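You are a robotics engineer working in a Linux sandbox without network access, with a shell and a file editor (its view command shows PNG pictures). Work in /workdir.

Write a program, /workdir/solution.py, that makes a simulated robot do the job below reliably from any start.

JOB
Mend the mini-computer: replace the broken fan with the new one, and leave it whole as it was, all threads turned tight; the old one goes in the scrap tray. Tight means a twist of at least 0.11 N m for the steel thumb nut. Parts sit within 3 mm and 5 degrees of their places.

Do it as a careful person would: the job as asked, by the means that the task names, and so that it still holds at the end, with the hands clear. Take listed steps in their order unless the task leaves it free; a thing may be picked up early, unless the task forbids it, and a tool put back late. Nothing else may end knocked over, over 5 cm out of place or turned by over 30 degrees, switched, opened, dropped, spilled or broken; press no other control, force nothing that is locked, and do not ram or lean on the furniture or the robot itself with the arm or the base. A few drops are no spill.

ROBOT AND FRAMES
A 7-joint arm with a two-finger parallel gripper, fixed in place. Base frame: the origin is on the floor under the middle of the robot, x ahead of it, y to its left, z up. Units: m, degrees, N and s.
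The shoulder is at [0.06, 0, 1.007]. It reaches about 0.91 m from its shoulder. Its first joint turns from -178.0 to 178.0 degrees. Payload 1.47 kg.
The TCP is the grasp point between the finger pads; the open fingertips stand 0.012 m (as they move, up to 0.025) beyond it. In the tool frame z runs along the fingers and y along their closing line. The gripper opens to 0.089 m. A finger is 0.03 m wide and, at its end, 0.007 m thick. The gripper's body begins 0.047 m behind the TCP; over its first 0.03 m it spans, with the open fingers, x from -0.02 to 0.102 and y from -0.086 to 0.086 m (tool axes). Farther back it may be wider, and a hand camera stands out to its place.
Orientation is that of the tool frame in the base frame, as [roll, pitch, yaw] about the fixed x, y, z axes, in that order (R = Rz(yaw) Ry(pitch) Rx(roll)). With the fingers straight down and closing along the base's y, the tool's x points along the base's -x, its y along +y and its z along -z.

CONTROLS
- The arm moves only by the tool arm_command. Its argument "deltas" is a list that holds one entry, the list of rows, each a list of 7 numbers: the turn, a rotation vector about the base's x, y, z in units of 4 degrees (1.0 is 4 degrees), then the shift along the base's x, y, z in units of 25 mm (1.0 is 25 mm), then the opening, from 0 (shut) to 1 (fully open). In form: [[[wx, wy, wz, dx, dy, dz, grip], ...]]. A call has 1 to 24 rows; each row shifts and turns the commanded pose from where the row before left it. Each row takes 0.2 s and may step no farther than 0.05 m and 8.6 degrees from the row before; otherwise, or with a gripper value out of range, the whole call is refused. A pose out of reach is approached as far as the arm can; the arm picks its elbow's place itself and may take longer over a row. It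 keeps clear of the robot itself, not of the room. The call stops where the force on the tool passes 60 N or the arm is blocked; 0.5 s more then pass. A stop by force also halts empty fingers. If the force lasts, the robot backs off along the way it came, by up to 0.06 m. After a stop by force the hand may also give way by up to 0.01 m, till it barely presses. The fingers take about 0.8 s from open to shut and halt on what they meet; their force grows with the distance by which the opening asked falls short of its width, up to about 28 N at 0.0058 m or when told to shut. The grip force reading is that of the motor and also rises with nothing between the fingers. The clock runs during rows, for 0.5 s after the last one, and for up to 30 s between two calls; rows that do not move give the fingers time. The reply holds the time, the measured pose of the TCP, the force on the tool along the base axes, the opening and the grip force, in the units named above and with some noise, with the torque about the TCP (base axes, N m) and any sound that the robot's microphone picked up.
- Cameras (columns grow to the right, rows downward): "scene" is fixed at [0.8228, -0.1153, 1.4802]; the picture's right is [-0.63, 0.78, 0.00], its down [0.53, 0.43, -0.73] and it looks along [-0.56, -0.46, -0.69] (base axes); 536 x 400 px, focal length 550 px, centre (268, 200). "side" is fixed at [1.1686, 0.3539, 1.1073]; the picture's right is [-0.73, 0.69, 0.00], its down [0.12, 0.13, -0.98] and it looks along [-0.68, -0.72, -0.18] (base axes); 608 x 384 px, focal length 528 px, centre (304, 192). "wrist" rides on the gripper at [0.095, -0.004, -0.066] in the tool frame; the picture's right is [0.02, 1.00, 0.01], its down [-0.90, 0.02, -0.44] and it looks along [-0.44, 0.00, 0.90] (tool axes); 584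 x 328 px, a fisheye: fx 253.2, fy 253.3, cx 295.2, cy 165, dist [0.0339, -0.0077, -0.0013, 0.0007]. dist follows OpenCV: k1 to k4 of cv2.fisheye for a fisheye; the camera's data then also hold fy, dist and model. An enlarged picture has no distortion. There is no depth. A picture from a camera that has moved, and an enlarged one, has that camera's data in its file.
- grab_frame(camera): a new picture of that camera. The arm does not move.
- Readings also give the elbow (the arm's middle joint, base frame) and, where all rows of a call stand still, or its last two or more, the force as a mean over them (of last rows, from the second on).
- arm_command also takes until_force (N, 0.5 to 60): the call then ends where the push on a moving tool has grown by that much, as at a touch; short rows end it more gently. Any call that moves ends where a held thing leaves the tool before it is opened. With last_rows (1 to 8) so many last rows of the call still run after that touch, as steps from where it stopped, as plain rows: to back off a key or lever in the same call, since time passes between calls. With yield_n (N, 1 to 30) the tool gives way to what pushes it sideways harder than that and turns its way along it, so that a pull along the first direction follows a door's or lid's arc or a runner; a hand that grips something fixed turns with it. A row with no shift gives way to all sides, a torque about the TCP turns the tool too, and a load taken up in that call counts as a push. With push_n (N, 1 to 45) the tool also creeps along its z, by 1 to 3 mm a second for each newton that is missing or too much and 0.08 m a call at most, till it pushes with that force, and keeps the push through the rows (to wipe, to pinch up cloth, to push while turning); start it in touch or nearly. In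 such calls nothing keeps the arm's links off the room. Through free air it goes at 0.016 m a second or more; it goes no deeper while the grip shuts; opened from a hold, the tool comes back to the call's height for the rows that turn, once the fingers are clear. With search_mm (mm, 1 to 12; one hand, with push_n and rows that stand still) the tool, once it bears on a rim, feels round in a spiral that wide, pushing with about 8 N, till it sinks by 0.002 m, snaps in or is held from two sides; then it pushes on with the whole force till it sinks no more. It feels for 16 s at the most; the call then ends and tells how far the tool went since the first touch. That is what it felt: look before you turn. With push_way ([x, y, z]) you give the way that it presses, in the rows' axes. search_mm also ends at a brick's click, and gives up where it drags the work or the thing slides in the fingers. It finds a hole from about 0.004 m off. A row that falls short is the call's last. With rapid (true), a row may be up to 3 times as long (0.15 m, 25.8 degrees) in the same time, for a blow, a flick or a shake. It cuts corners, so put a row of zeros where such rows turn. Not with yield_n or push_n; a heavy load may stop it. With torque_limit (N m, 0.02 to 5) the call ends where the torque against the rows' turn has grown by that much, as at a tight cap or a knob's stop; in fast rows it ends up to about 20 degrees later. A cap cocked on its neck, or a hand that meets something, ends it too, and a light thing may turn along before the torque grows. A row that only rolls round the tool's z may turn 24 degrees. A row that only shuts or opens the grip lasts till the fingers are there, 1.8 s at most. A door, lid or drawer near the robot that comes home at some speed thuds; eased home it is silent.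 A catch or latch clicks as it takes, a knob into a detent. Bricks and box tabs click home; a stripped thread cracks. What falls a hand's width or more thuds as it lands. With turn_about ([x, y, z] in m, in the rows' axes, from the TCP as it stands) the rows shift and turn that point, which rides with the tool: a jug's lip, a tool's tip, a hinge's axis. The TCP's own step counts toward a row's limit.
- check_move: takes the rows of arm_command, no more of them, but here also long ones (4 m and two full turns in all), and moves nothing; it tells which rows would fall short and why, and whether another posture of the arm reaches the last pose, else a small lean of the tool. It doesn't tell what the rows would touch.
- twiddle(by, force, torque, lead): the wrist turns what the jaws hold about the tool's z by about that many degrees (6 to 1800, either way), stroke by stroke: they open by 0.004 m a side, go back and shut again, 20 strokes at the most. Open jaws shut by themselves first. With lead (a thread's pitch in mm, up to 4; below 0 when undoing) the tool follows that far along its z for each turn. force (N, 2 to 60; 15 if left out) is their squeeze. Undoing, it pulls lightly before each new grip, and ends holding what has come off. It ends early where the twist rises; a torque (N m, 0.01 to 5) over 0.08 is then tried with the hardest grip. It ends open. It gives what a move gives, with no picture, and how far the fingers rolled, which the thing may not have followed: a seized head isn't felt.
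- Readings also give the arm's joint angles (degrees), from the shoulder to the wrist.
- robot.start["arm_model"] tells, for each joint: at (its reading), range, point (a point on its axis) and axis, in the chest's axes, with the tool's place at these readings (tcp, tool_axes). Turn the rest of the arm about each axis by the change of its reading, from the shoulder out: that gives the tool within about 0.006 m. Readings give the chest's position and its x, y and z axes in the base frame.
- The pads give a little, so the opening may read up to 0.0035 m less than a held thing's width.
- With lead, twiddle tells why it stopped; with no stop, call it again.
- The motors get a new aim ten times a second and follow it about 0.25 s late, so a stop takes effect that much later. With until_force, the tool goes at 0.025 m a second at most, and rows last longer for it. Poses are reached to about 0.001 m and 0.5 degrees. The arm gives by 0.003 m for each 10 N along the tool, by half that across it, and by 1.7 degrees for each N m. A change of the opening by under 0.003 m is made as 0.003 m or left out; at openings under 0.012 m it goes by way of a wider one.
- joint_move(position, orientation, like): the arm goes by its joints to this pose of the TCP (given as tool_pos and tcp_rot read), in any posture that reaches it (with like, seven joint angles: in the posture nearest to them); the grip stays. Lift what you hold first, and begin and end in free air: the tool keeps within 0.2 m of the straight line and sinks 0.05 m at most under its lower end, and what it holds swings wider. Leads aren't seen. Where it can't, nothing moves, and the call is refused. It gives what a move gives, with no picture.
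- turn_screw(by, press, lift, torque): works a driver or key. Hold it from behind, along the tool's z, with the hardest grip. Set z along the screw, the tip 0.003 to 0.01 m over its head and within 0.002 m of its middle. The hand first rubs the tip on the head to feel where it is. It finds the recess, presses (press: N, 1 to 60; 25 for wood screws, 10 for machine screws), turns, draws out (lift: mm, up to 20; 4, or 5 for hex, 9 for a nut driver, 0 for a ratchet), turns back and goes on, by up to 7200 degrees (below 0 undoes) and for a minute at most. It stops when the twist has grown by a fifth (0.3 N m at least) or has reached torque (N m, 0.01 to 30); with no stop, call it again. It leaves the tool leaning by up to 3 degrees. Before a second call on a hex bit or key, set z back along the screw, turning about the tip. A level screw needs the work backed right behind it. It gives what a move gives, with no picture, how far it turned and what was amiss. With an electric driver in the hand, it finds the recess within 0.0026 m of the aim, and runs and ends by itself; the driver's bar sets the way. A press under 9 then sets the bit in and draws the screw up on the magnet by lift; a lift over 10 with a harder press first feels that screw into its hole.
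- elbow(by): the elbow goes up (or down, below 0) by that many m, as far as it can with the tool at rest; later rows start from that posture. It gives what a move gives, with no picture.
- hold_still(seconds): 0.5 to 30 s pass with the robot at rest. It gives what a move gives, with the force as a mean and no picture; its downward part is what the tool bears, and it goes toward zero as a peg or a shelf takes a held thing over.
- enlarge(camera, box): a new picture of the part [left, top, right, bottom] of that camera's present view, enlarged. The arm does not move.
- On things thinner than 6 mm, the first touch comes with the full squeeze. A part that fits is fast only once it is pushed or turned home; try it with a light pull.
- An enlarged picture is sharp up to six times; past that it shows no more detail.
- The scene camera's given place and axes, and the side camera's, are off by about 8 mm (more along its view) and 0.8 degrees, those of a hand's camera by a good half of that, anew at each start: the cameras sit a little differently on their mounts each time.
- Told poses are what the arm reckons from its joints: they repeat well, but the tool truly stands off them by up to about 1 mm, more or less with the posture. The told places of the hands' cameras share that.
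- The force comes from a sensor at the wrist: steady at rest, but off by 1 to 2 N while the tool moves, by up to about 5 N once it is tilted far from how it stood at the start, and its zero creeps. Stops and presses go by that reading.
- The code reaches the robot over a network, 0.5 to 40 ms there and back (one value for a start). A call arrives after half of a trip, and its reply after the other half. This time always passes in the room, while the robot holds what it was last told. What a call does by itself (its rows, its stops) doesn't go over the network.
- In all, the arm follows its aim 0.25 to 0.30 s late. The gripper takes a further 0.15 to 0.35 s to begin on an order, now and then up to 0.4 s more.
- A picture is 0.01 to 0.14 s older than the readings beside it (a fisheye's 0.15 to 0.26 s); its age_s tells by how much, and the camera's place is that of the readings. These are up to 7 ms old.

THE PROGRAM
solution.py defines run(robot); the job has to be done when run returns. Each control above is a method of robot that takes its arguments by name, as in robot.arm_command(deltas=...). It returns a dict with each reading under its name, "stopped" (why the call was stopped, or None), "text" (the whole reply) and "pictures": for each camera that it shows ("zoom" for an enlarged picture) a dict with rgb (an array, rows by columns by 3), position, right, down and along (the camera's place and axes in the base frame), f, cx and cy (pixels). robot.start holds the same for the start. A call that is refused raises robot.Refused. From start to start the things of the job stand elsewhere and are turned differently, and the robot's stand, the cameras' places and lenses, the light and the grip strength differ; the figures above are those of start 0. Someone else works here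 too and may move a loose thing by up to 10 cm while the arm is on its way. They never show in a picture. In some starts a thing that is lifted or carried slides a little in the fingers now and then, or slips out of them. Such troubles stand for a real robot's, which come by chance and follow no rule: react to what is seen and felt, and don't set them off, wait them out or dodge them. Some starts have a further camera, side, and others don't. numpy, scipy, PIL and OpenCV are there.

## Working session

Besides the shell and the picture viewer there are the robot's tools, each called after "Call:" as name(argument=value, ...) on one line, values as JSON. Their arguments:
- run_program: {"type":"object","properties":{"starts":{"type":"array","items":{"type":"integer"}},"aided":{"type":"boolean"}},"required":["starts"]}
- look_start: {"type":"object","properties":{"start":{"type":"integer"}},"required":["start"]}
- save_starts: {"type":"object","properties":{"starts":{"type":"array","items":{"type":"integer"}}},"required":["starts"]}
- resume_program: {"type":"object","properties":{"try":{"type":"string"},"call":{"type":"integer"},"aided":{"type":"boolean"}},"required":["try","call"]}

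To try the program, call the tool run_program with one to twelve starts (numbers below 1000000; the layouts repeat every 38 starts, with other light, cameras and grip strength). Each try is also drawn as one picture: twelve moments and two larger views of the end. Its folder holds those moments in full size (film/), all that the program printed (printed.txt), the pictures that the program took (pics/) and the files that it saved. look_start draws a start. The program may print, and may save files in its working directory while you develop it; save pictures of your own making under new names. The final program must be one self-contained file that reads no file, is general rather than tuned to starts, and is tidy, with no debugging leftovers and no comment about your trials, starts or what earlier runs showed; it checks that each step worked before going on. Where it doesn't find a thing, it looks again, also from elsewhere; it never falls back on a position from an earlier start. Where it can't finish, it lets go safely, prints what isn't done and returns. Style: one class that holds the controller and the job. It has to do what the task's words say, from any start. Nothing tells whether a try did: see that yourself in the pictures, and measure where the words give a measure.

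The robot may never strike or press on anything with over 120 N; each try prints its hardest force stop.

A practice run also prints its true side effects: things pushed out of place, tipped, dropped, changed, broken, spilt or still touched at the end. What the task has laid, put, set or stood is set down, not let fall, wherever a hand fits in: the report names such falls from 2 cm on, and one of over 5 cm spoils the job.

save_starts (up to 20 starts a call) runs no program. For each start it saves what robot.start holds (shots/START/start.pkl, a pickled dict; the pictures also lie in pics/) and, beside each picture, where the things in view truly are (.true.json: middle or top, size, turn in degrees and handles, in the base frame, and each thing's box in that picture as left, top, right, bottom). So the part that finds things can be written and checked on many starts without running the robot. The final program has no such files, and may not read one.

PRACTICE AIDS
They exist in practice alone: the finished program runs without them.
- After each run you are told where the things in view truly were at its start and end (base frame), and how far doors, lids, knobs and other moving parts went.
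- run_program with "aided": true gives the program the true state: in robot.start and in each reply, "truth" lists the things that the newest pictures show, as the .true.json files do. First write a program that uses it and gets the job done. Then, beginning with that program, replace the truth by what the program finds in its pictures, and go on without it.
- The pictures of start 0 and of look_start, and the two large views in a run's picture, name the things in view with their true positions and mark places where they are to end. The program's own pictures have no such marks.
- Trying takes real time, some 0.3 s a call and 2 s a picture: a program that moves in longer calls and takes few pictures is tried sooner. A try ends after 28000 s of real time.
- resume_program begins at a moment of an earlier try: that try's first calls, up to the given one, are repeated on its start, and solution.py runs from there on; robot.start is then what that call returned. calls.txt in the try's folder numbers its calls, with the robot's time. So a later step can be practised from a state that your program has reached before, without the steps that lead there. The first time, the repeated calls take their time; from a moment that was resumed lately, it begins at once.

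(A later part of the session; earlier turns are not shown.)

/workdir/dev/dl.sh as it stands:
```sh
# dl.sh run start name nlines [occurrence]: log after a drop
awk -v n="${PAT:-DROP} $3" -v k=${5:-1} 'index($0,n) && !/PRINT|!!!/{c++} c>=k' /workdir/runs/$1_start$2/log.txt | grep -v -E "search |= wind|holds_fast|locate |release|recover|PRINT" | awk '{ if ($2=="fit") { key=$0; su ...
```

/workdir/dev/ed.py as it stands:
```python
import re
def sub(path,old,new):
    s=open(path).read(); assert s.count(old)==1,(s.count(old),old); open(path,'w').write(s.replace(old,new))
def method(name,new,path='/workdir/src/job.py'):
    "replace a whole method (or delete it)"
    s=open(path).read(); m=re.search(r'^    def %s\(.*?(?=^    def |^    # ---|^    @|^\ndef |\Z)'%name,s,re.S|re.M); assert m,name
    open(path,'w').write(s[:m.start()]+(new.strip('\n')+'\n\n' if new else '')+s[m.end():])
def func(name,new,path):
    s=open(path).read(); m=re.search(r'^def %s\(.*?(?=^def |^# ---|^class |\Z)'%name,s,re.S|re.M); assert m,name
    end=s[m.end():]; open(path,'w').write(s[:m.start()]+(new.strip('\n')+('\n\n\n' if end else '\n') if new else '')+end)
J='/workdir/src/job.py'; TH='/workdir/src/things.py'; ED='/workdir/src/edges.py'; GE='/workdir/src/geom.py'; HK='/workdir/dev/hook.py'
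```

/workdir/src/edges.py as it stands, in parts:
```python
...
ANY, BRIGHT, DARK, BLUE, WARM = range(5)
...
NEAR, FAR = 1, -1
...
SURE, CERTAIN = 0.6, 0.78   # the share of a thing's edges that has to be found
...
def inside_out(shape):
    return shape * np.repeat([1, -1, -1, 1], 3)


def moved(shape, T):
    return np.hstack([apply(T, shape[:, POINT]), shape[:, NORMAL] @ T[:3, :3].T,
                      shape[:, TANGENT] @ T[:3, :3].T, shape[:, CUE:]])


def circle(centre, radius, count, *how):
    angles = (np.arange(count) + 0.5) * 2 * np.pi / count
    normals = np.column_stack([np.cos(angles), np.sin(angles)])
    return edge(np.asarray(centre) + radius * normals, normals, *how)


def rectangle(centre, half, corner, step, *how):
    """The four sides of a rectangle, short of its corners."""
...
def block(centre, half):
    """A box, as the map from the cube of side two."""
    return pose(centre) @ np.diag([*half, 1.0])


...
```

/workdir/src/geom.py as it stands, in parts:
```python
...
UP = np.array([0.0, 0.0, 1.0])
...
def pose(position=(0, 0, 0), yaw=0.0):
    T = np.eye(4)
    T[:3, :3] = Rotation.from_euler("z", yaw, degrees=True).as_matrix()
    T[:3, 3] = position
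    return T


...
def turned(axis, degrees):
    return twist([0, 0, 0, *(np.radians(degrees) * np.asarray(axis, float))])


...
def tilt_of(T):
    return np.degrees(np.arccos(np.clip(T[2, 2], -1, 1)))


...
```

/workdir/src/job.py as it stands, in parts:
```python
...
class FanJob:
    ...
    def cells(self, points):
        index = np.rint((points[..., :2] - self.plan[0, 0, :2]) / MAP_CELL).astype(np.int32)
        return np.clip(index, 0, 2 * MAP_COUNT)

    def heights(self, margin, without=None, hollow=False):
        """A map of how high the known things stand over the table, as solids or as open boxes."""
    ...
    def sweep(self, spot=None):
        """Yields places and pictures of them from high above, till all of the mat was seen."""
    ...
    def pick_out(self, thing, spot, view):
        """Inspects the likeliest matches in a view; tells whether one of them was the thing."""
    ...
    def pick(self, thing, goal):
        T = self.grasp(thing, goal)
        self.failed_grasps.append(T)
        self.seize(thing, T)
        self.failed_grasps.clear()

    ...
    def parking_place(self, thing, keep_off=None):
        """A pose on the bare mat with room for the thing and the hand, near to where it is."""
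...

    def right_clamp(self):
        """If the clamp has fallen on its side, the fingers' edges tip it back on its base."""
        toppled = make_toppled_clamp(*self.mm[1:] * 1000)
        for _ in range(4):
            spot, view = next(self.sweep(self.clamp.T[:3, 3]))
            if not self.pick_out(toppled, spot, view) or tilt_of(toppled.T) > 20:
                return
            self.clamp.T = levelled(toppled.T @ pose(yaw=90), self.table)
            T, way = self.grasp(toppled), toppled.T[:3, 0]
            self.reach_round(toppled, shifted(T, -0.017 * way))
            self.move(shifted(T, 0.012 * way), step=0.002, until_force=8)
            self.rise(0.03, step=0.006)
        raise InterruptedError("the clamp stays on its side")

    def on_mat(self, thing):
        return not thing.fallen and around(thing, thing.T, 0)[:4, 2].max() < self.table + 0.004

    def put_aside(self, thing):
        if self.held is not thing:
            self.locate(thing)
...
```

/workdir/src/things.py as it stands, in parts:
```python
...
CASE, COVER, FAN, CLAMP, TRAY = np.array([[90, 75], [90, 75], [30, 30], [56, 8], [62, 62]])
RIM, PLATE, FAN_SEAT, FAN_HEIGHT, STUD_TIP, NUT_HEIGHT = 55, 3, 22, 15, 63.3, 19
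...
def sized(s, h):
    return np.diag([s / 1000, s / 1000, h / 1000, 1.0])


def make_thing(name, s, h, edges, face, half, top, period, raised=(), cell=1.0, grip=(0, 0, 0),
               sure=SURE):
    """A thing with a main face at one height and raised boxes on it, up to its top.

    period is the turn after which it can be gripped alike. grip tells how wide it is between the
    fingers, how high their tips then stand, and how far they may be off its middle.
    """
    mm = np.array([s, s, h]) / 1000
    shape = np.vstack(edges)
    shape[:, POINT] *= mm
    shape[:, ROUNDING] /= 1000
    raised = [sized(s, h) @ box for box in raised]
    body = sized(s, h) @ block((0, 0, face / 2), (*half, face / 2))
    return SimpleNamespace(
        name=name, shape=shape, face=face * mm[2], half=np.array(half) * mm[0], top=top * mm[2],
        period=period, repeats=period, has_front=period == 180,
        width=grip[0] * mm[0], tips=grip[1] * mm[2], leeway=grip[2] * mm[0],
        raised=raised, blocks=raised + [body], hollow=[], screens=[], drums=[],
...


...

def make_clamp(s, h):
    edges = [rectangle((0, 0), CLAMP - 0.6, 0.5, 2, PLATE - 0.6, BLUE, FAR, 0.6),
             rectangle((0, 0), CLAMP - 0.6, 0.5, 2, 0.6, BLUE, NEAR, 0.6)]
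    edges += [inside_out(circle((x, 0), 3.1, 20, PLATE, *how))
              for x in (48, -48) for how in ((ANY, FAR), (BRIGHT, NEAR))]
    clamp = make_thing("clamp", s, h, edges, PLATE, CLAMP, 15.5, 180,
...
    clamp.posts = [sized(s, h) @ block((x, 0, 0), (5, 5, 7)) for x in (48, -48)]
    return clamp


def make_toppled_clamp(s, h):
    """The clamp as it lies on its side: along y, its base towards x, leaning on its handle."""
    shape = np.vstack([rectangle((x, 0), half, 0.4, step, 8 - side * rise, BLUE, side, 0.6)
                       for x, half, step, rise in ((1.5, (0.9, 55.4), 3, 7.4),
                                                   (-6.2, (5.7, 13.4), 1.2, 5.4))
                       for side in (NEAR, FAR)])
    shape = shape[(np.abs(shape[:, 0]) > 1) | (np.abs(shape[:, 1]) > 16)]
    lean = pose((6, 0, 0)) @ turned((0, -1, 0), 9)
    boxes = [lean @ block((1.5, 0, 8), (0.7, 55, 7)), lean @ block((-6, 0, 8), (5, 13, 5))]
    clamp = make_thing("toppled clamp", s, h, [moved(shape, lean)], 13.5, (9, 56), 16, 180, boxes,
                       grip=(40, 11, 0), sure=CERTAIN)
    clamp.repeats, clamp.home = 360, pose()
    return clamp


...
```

```bash
cd /workdir && sh dev/dl.sh 036 45 clamp 12; echo ...; grep -B22 "stays on its side" runs/036_start45/log.txt | grep -E ", [0-9]+\] q|settle" | sed -E 's/ +/ /g; s/\) d \[[^]]*\]/)/; s/ err.*//' | head -8;  grep -A45 "PRINT.*stays on its side" runs/036_start45/log.txt | grep -E ", [0-9]+\] q|settle|##" | sed -E 's/ +/ /g; s/\) d \[[^]]*\]/)/; s/ err.*//' | head -8; echo; sh dev/dl.sh 036 76 clamp 18
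```

```text
 638.8 DROP clamp 13 17 (199.1 -471.9 766.5 y-91.9 t0.3)
 638.8 !!! put_aside ('DROP clamp')
 643.7 put_aside clamp 
 643.7 right_clamp 
 648.9 fit toppled clamp [426] q0.56 n59 (199.5 -469.3 672.4 y-174.2) TRUE d[0.5 0.3 -2.4] dy -89.8 tilt 99
 658.0 fit toppled clamp [429] q0.94 n99 (199.7 -469.5 672.4 y-174.2) TRUE d[0.3 0.5 -2.4] dy -89.8 tilt 99
 658.0 fit toppled clamp [429, 433] q0.96 n198 (199.7 -469.5 672.4 y-174.2 t0.3) TRUE d[0.3 0.5 -2.4] dy -89.8 tilt 99
 667.1 = settle (205.8 -468.8 718.9 y5.8 t27.0) F[0.18 -0.77 1.59]
 668.1 !!! right_clamp ('something is in the way to the toppled clamp')
 673.3 put_aside clamp 
 673.3 right_clamp 
 680.3 fit toppled clamp [449] q0.57 n60 (199.4 -469.3 672.4 y-174.2) TRUE d[0.6 0.3 -2.4] dy -89.8 tilt 99
...
 881.6 fit toppled clamp [588, 591] q0.99 n200 (177.6 -471.7 671.9 y-174.6 t0.8) TRUE d[ 0.4 -0.3 -1.9] dyaw -89.4 tilt 99
 892.4 = settle (194.5 -470.1 716.0 y-174.6 t0.0) -> None
 895.1 = settle (194.5 -470.1 707.2 y-174.6 t0.0) -> None
 915.7 fit toppled clamp [611, 614] q1.00 n201 (156.6 -473.5 672.2 y-174.6 t0.7) TRUE d[ 0.4 -0.5 -2.2] dyaw 89.6 tilt 99
 923.8 = settle (173.6 -471.9 716.0 y-174.6 t0.0) -> None
 927.7 = settle (173.6 -471.9 707.2 y-174.6 t0.0) -> None
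 948.3 fit toppled clamp [633, 636] q1.00 n201 (136.2 -475.5 672.8 y-174.7 t0.9) TRUE d[ 0.8 -0.5 -2.8] dyaw 89.7 tilt 99
 955.2 = settle (153.2 -473.9 716.0 y-174.7 t0.0) -> None
 987.0 fit toppled clamp [659, 662] q0.61 n124 (114.2 -477.9 672.1 y-174.5 t0.9) TRUE d[-0.2 -0.1 -2.1] dyaw -89.5 tilt 99

 549.2 DROP clamp 6 10 (266.2 -431.9 819.8 y-5.7 t0.1)
 549.2 !!! put_aside ('DROP clamp')
 554.3 put_aside clamp 
 554.3 right_clamp 
 560.9 fit toppled clamp [381] q0.41 n43 (259.4 -419.0 725.4 y32.9) 
 569.6 fit toppled clamp [387] q0.32 n34 (258.6 -419.9 725.4 y32.5) 
 572.0 fit toppled clamp [387, 390] q0.44 n93 (246.4 -427.4 714.7 y32.9 t35.8) 
 572.0 find clamp 
 577.5 fit clamp [393] q1.00 n164 (259.9 -418.5 737.9 y-57.1 t3.9) 
 594.5 fit clamp [396] q0.82 n120 (261.0 -419.8 737.9 y-57.0 t3.9) 
 597.0 fit clamp [396, 399] q0.93 n254 (260.5 -419.1 737.8 y-57.1 t1.1) 
 597.0 = parking_place clamp None -> (239.3 -404.0 725.4 y-2.7)
 597.0 pick clamp (239.3 -404.0 725.4 y-2.7) 
 597.0 seize clamp (260.1 -419.6 767.5 y-57.1 t1.1) 
 606.8 = settle (260.0 -419.8 781.6 y-57.1 t1.1) F[-0.31 0.75 -0.1]
 610.1 = settle (260.1 -419.6 767.5 y-57.1 t1.1) F[-0.29 0.53 -0.07]
 611.1 fit clamp [411] q1.00 n154 (260.8 -419.3 737.8 y-57.1 t1.1) 
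 614.6 !!! close_on ('the fingers missed the clamp')
```

```bash
cd /workdir && cat > /tmp/e.py <<'EOF'
exec(open('/workdir/dev/ed.py').read())
func('make_toppled_clamp','''
def make_toppled_clamps(s, h):
    """The clamp as it lies on its side, with its base towards y, and as it lies on its handle."""
    shape = np.vstack([rectangle((0, y), half, 0.4, step, 8 - side * rise, BLUE, side, 0.6)
                       for y, half, step, rise in ((1.5, (55.4, 0.9), 3, 7.4),
                                                   (-6.2, (13.4, 5.7), 1.2, 5.4))
                       for side in (NEAR, FAR)])
    shape = shape[(np.abs(shape[:, 0]) > 16) | (np.abs(shape[:, 1]) > 1)]
    lean = pose((0, 6, 0)) @ turned((1, 0, 0), 9)
    boxes = [lean @ block((0, 1.5, 8), (55, 0.7, 7)), lean @ block((0, -6, 8), (13, 5, 5))]
    clamps = [make_thing("toppled clamp", s, h, edges, 13.5, CLAMP, 16, 180, raised,
                         grip=(16, 9, 0), sure=CERTAIN)
              for edges, raised in (([moved(shape, lean)], boxes), (clamp_edges(12.5), []))]
    clamps[0].repeats = 360
    return clamps
''',TH)
func('make_clamp','''
def clamp_edges(z):
    edges = [rectangle((0, 0), CLAMP - 0.6, 0.5, 2, z + PLATE - 0.6, BLUE, FAR, 0.6),
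             rectangle((0, 0), CLAMP - 0.6, 0.5, 2, z + 0.6, BLUE, NEAR, 0.6)]
    return edges + [inside_out(circle((x, 0), 3.1, 20, z + PLATE, *how))
                    for x in (48, -48) for how in ((ANY, FAR), (BRIGHT, NEAR))]


def make_clamp(s, h):
    clamp = make_thing("clamp", s, h, clamp_edges(0), PLATE, CLAMP, 15.5, 180,
                       [block((0, 0, 9), (14, 6, 6.5))], grip=(12, 5, 0))
    clamp.posts = [sized(s, h) @ block((x, 0, 0), (5, 5, 7)) for x in (48, -48)]
    return clamp
''',TH)
sub(TH,"T=None, fallen=False)","T=None, home=pose(), fallen=False)")
method('right_clamp','''
    def right_clamp(self):
        """Rolls a clamp that has fallen on its side or on its handle back on its base."""
        for _ in range(5):
            if not self.held:
                spot, view = next(self.sweep(self.clamp.T[:3, 3]))
                floor = self.table + self.heights(0, self.clamp, hollow=True)
                for toppled in make_toppled_clamps(*self.mm[1:] * 1000):
                    if self.pick_out(toppled, spot, view) and tilt_of(toppled.T) < 25 and \\
                            toppled.T[2, 3] > floor[tuple(self.cells(toppled.T[:3, 3]))] - 0.005:
                        break
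                else:
                    return
                self.pick(toppled, None)
            side = np.sign(self.held.T[:3, 1] @ (self.tool @ self.in_hand)[:3, 1])
            tipped = pose(UP * 0.003) @ turned((-side, 0, 0), 50) @ pose((0, -0.009 * side, 0))
            self.clamp.T = None
            self.clamp.T = self.parking_place(self.held, tipped=tipped)
''')
EOF
echo skip
```

```text
skip
```

```bash
cd /workdir && ls && wc -l src/*.py && cat /tmp/e.py | head -150
```

```text
dev
pics
runs
shots
solution.py
src
start0
v
  296 src/edges.py
  133 src/geom.py
 1032 src/job.py
   51 src/scene0.py
  199 src/things.py
 1711 total
exec(open('/workdir/dev/ed.py').read())
func('make_toppled_clamp','''
def make_toppled_clamps(s, h):
    """The clamp as it lies on its side, with its base towards y, and as it lies on its handle."""
    shape = np.vstack([rectangle((0, y), half, 0.4, step, 8 - side * rise, BLUE, side, 0.6)
                       for y, half, step, rise in ((1.5, (55.4, 0.9), 3, 7.4),
                                                   (-6.2, (13.4, 5.7), 1.2, 5.4))
                       for side in (NEAR, FAR)])
    shape = shape[(np.abs(shape[:, 0]) > 16) | (np.abs(shape[:, 1]) > 1)]
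    lean = pose((0, 6, 0)) @ turned((1, 0, 0), 9)
    boxes = [lean @ block((0, 1.5, 8), (55, 0.7, 7)), lean @ block((0, -6, 8), (13, 5, 5))]
    clamps = [make_thing("toppled clamp", s, h, edges, 13.5, CLAMP, 16, 180, raised,
                         grip=(16, 9, 0), sure=CERTAIN)
              for edges, raised in (([moved(shape, lean)], boxes), (clamp_edges(12.5), []))]
    clamps[0].repeats = 360
    return clamps
''',TH)
func('make_clamp','''
def clamp_edges(z):
    edges = [rectangle((0, 0), CLAMP - 0.6, 0.5, 2, z + PLATE - 0.6, BLUE, FAR, 0.6),
             rectangle((0, 0), CLAMP - 0.6, 0.5, 2, z + 0.6, BLUE, NEAR, 0.6)]
    return edges + [inside_out(circle((x, 0), 3.1, 20, z + PLATE, *how))
                    for x in (48, -48) for how in ((ANY, FAR), (BRIGHT, NEAR))]


def make_clamp(s, h):
    clamp = make_thing("clamp", s, h, clamp_edges(0), PLATE, CLAMP, 15.5, 180,
                       [block((0, 0, 9), (14, 6, 6.5))], grip=(12, 5, 0))
    clamp.posts = [sized(s, h) @ block((x, 0, 0), (5, 5, 7)) for x in (48, -48)]
    return clamp
''',TH)
sub(TH,"T=None, fallen=False)","T=None, home=pose(), fallen=False)")
method('right_clamp','''
    def right_clamp(self):
        """Rolls a clamp that has fallen on its side or on its handle back on its base."""
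        for _ in range(5):
            if not self.held:
                spot, view = next(self.sweep(self.clamp.T[:3, 3]))
                floor = self.table + self.heights(0, self.clamp, hollow=True)
                for toppled in make_toppled_clamps(*self.mm[1:] * 1000):
                    if self.pick_out(toppled, spot, view) and tilt_of(toppled.T) < 25 and \\
                            toppled.T[2, 3] > floor[tuple(self.cells(toppled.T[:3, 3]))] - 0.005:
                        break
                else:
                    return
                self.pick(toppled, None)
            side = np.sign(self.held.T[:3, 1] @ (self.tool @ self.in_hand)[:3, 1])
            tipped = pose(UP * 0.003) @ turned((-side, 0, 0), 50) @ pose((0, -0.009 * side, 0))
            self.clamp.T = None
            self.clamp.T = self.parking_place(self.held, tipped=tipped)
''')
```

```bash
cd /workdir && cat src/geom.py src/things.py
```

```text
"""Replaces the fan of a mini-computer: nuts, cover, clamp and fan come off and go back on."""
from functools import lru_cache
from itertools import product
from types import SimpleNamespace

import cv2
import numpy as np
from scipy import ndimage
from scipy.spatial.transform import Rotation

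FULL_OPENING = 0.089
UP = np.array([0.0, 0.0, 1.0])


# ---------------------------------------------------------------- poses (4 x 4 matrices)

def pose(position=(0, 0, 0), yaw=0.0):
    T = np.eye(4)
    T[:3, :3] = Rotation.from_euler("z", yaw, degrees=True).as_matrix()
    T[:3, 3] = position
    return T


def twist(vector):
    """The pose for a shift (m) and a rotation vector (rad)."""
    T = np.eye(4)
    T[:3, :3] = cv2.Rodrigues(np.array(vector[3:6], float))[0]
    T[:3, 3] = vector[:3]
    return T


def turned(axis, degrees):
    return twist([0, 0, 0, *(np.radians(degrees) * np.asarray(axis, float))])


def hand_pose(position, yaw, lean=0.0):
    """Fingers down, the camera's side towards yaw; lean swings the fingertips that way too."""
    return pose(position, yaw) @ turned((0, -1, 0), lean) @ np.diag([1.0, -1.0, -1.0, 1.0])


def shifted(T, shift):
    T = T.copy()
    T[:3, 3] += shift
    return T


def at_height(T, z):
    return shifted(T, UP * (z - T[2, 3]))


def levelled(T, z):
    return pose((*T[:2, 3], z), yaw_of(T))


def apply(T, points):
    return np.asarray(points, float) @ T[:3, :3].T + T[:3, 3]


def inverse(T):
    return np.linalg.inv(T)


def apart(A, B):
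    """The level distance between two poses."""
    return np.linalg.norm((A - B)[:2, 3])


def yaw_of(T):
    return np.degrees(np.arctan2(T[1, 0], T[0, 0]))


def tilt_of(T):
    return np.degrees(np.arccos(np.clip(T[2, 2], -1, 1)))


def rotation_between(A, B):
    """The rotation vector (degrees, base axes) that turns pose A into pose B."""
    return Rotation.from_matrix(B[:3, :3] @ A[:3, :3].T).as_rotvec(degrees=True)


def wrap(angle, period=360.0):
    return (angle + period / 2) % period - period / 2


def beyond(values, limit):
    return values * (np.abs(values) > limit)


def heading(yaw):
    return np.array([np.cos(np.radians(yaw)), np.sin(np.radians(yaw)), 0.0])


def box_corners(half_x, half_y, heights):
    return np.array([[i * half_x, j * half_y, z] for z in heights
                     for i, j in ((1, 1), (-1, 1), (-1, -1), (1, -1))])


def tip_length(opening):
    """How far the fingertips stand beyond the TCP: they swing on 55 mm links."""
    across = 0.0355 - (FULL_OPENING - opening) / 2
    return np.sqrt(0.055 ** 2 - across ** 2) - 0.030


# ---------------------------------------------------------------- cameras

def make_view(picture, correction=np.eye(4), blocks=()):
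    """A picture with its camera's corrected pose, and the boxes that stand in its way."""
    told = pose(picture["position"])
    axes = np.array([picture["right"], picture["down"], picture["along"]], float).T
    told[:3, :3] = Rotation.from_matrix(axes).as_matrix()
    return SimpleNamespace(
        rgb=np.ascontiguousarray(picture["rgb"], np.uint8), smooth={},
        T=told @ correction, blocks=list(blocks),
        f=np.array([picture["f"], picture.get("fy", picture["f"])], float),
        centre=np.array([picture["cx"], picture["cy"]], float) - 0.5,
        dist=picture["dist"] if picture.get("model") == "fisheye" else None)


def project(view, points, T=None):
    T = view.T if T is None else T
    q = (np.asarray(points, float) - T[:3, 3]) @ T[:3, :3]
    if view.dist is None:
        return q[..., :2] / np.maximum(q[..., 2:], 1e-4) * view.f + view.centre
    radius = np.maximum(np.linalg.norm(q[..., :2], axis=-1, keepdims=True), 1e-9)
    angle = np.arctan2(radius, q[..., 2:])
    bent = angle * np.polyval([*view.dist[::-1], 1.0], angle ** 2)
    return q[..., :2] / radius * bent * view.f + view.centre


def on_plane(view, pixel, z):
    """Where the ray through a pixel of an undistorted picture meets the height z."""
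    ray = view.T[:3, :3] @ np.append((np.asarray(pixel) - view.centre) / view.f, 1.0)
    return view.T[:3, 3] + ray * (z - view.T[2, 3]) / ray[2]


# ---------------------------------------------------------------- the things of the job
# Sizes are given in mm for a computer of standard size; s and h scale them in plan and in
# height. A thing's frame lies in the middle of its underside, with x along its length.

CASE, COVER, FAN, CLAMP, TRAY = np.array([[90, 75], [90, 75], [30, 30], [56, 8], [62, 62]])
RIM, PLATE, FAN_SEAT, FAN_HEIGHT, STUD_TIP, NUT_HEIGHT = 55, 3, 22, 15, 63.3, 19
STUDS = np.array([[74, 59], [-74, -59]])
UPRIGHT, LYING, UPSIDE_DOWN = 0, 90, 180


def sized(s, h):
    return np.diag([s / 1000, s / 1000, h / 1000, 1.0])


def make_thing(name, s, h, edges, face, half, top, period, raised=(), cell=1.0, grip=(0, 0, 0),
               sure=SURE):
    """A thing with a main face at one height and raised boxes on it, up to its top.

    period is the turn after which it can be gripped alike. grip tells how wide it is between the
    fingers, how high their tips then stand, and how far they may be off its middle.
    """
    mm = np.array([s, s, h]) / 1000
    shape = np.vstack(edges)
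    shape[:, POINT] *= mm
    shape[:, ROUNDING] /= 1000
    raised = [sized(s, h) @ box for box in raised]
    body = sized(s, h) @ block((0, 0, face / 2), (*half, face / 2))
    return SimpleNamespace(
        name=name, shape=shape, face=face * mm[2], half=np.array(half) * mm[0], top=top * mm[2],
        period=period, repeats=period, has_front=period == 180,
        width=grip[0] * mm[0], tips=grip[1] * mm[2], leeway=grip[2] * mm[0],
        raised=raised, blocks=raised + [body], hollow=[], screens=[], drums=[],
        cell=cell / 1000, sure=sure, clarity=0.9, T=None, fallen=False)


def make_cover(s, h, slots=True):
    edges = [rectangle((0, 0), COVER, 2, 5, PLATE, ANY, FAR),
             rectangle((0, 0), COVER, 2, 10, PLATE, BRIGHT, NEAR)]
    if slots:
        edges += [rectangle((6.4 * i, 29.75 * j), (1.45, 12.75), 1, 8, PLATE, DARK)
                  for i in range(-8, 9) for j in (1, -1)]
    return make_thing("cover", s, h, edges, PLATE, COVER, 24, 180, [block((0, 0, 13), (29, 6, 12))],
                      cell=1.2 if slots else 2.5, grip=(10, 6.5, 0), sure=0.7)


def make_case(s, h):
    edges = [rectangle((0, 0), CASE - 1.2, 4, 4, RIM - 1.2, WARM, FAR, 1.2),
             inside_out(rectangle((0, 0), CASE - 1.8, 4, 6, RIM - 1.2, ANY, FAR, 1.2))]
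    edges += [hexagon(stud, 5, RIM - 0.3, BRIGHT) for stud in STUDS]
    studs = [block((x, y, RIM), (2, 2, STUD_TIP - RIM)) for x, y in STUDS]
    case = make_thing("case", s, h, edges, RIM - 1, CASE, STUD_TIP, 180, studs, cell=1.2, sure=0.5)
    case.hollow = case.raised + [sized(s, h) @ box for box in walls(CASE, RIM)]
    case.screens = [sized(s, h) @ box for box in walls(CASE, RIM - 3)]
    return case


def make_fan(name, s, h, label):
    edges = [rectangle((0, 0), FAN, 4, 3, FAN_HEIGHT, ANY, FAR),
             rectangle((0, 0), FAN, 4, 3, FAN_HEIGHT, BRIGHT, NEAR),
             circle((0, 0), 28.3, 48, FAN_HEIGHT, DARK),
             circle((0, 0), 9, 48, FAN_HEIGHT - 0.4, label)]
    edges += [circle(corner[:2], 2.15, 8, FAN_HEIGHT, DARK) for corner in box_corners(25, 25, [0])]
    return make_thing(name, s, h, edges, FAN_HEIGHT, FAN, FAN_HEIGHT, 90, grip=(60, 3.5, 13))


def make_clamp(s, h):
    edges = [rectangle((0, 0), CLAMP - 0.6, 0.5, 2, PLATE - 0.6, BLUE, FAR, 0.6),
             rectangle((0, 0), CLAMP - 0.6, 0.5, 2, 0.6, BLUE, NEAR, 0.6)]
    edges += [inside_out(circle((x, 0), 3.1, 20, PLATE, *how))
              for x in (48, -48) for how in ((ANY, FAR), (BRIGHT, NEAR))]
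    clamp = make_thing("clamp", s, h, edges, PLATE, CLAMP, 15.5, 180,
                       [block((0, 0, 9), (14, 6, 6.5))], grip=(12, 5, 0))
    clamp.posts = [sized(s, h) @ block((x, 0, 0), (5, 5, 7)) for x in (48, -48)]
    return clamp


def make_toppled_clamp(s, h):
    """The clamp as it lies on its side: along y, its base towards x, leaning on its handle."""
    shape = np.vstack([rectangle((x, 0), half, 0.4, step, 8 - side * rise, BLUE, side, 0.6)
                       for x, half, step, rise in ((1.5, (0.9, 55.4), 3, 7.4),
                                                   (-6.2, (5.7, 13.4), 1.2, 5.4))
                       for side in (NEAR, FAR)])
    shape = shape[(np.abs(shape[:, 0]) > 1) | (np.abs(shape[:, 1]) > 16)]
    lean = pose((6, 0, 0)) @ turned((0, -1, 0), 9)
    boxes = [lean @ block((1.5, 0, 8), (0.7, 55, 7)), lean @ block((-6, 0, 8), (5, 13, 5))]
    clamp = make_thing("toppled clamp", s, h, [moved(shape, lean)], 13.5, (9, 56), 16, 180, boxes,
                       grip=(40, 11, 0), sure=CERTAIN)
    clamp.repeats, clamp.home = 360, pose()
    return clamp


def make_nut(s, h):
    """A knurled head on a collar. It mirrors what is round it, so all of its outline is used."""
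    edges = [circle((0, 0), 7.65, 66, NUT_HEIGHT, ANY), circle((0, 0), 8.4, 40, 7.9, ANY),
             circle((0, 0), 6.15, 40, 0, ANY),
             flanks(8.5, np.linspace(8.5, 17.5, 8)), flanks(6.2, np.linspace(0.7, 6, 5))]
    nut = make_thing("nut", s, h, edges, NUT_HEIGHT, (9, 9), NUT_HEIGHT, 0, cell=0.6,
                     grip=(16.7, 0, 0))
    nut.drums = [sized(s, h) @ box for box in drum(8.3, 7.9, NUT_HEIGHT - 0.7) + drum(6.1, 0, 7.9)]
    set_posture(nut, UPRIGHT)
    return nut


def set_posture(nut, posture):
    """Tips the nut's model within its level frame; a lying nut has its top towards x."""
    middle = nut.width / 2 if posture == LYING else nut.top / 2
    nut.axis = pose((0, 0, middle)) @ turned((0, 1, 0), posture) @ pose((0, 0, -nut.top / 2))
    nut.posture, nut.has_front, nut.period = posture, posture == LYING, 90 * (posture == LYING)
    nut.tips = 0.0065 if posture == UPRIGHT else 0.002


def make_stud(s, h):
    """The tip of a stud, in the frame of a nut that is screwed home on it."""
    tip = STUD_TIP - RIM - PLATE
    return make_thing("stud", s, h, [circle((0, 0), 1.3, 32, tip, ANY)], tip, (2, 2), tip, 0,
                      cell=0.25)


def make_tray(s):
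    edges = [rectangle((0, 0), TRAY, 12, 3, 23, WARM, FAR, 1.0),
             rectangle((0, 0), TRAY, 12, 3, 1, WARM, NEAR, 1.0)]
    tray = make_thing("scrap tray", s, 1, edges, 23, TRAY, 28, 90, cell=2.0)
    tray.hollow = [sized(s, 1) @ box for box in walls(TRAY, 24)]
    tray.screens = [sized(s, 1) @ box for box in walls(TRAY - 2, 20)]
    return tray


def around(thing, T, margin):
    return apply(T, box_corners(*(thing.half + margin), [0, thing.face]))


def tumbles(thing):
    """Ways in which a fallen part may lie on others, as changes to its pose on the mat."""
    return [pose(UP * level) for level in (0.02, 0.04, 0.06)] + [
        pose(UP * (level + thing.half.mean() * np.sin(np.radians(tilt))))
        @ turned(heading(yaw), tilt)
        for level, tilt, yaw in product((0, 0.025), (12, 26, 40, 54), range(0, 360, 45))]


def measure(views, thing):
    """Renews a resting thing's pose; tells whether it was found near the old one.

    A second view, from elsewhere, shows whether it lies askew or at another height.
    """
    if thing.drums:
        return measure_nut(views, thing)
    step = np.degrees(1.5 * thing.cell / np.hypot(*thing.half))
    guess = search(views[0], thing, thing.T, thing.half[0], np.arange(-6, 7) * step)[0]
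    stayed, strayed = (fit(views[:1], thing, T, RESTING, scale=0.005) for T in (thing.T, guess.T))
    result = stayed if stayed.found > 0.94 * strayed.found else strayed
    if len(views) > 1:
        result = fit(views, thing, result.T, ASKEW, WIDE_REACHES, scale=0.01)
    if result.quality >= thing.sure:
        thing.T = result.T
    return result.quality >= thing.sure


def measure_nut(views, nut):
    """The same for a nut, which may have fallen over."""
    options = [(nut.sure, nut.posture, nut.T)]
    for posture, turns in ((UPRIGHT, [0]), (LYING, range(0, 360, 10)), (UPSIDE_DOWN, [0])):
        set_posture(nut, posture)
        guess = search(views[0], nut, nut.T, 0.018, turns)[0]
        doubt = ASKEW * [1, 1, len(views) > 1, 0, 0, posture == LYING]
        result = fit(views, nut, guess.T, doubt, scale=0.01)
        options.append((result.quality - 0.08 * (posture != UPRIGHT), posture, result.T))
    merit, posture, nut.T = max(options, key=lambda option: option[0])
    set_posture(nut, posture)
    return merit > nut.sure


def fit_cover(views, T, scale, mount=None):
    """Fits the cover at the height of T, its size too: first by its outline, then by its slots."""
    change = np.eye(4)
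    for slots, reaches in ((False, (0.006, 0.004, 0.002)), (True, (0.0015, 0.001, 0.0006))):
        result = fit(views, make_cover(scale, 1, slots), T, RESTING * [2, 2, 0, 0, 0, 1],
                     reaches, 0.05, mount)
        T, scale, change = result.T, scale * result.scale, change @ result.mount
        for view in views:
            view.T = view.T @ result.mount
    return SimpleNamespace(T=T, scale=scale, mount=change, quality=result.quality)


def rough_mount(views, T, scale):
    """The camera's shift that makes the rays to the cover meet, and the cover's pose and size."""
    outline, scales = make_cover(1, 1, False), scale * np.geomspace(0.84, 1.2, 13)
    guesses = [search(view, outline, T, 0.04, [0], scales)[0] for view in views]
    seen = [fit_cover([view], guess.T, guess.scale) for view, guess in zip(views, guesses)]
    rays = np.array([(own.T - view.T)[:3, 3] for view, own in zip(views, seen)])
    rows = np.hstack([np.cross([*view.T[:3, :3].T, *-np.eye(2, 3), (T - view.T)[:3, 3]], ray)
                      for view, ray in zip(views, rays)]).T
    solution = np.linalg.lstsq(rows[:, :5], rows[:, 5], rcond=None)[0]
    change = pose(solution[:3])
    for view in views:
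        view.T = view.T @ change
    sizes = [own.scale * (T - view.T)[2, 3] / ray[2] for view, own, ray in zip(views, seen, rays)]
    return change, shifted(T, (*solution[3:], 0)), np.median(sizes)
```

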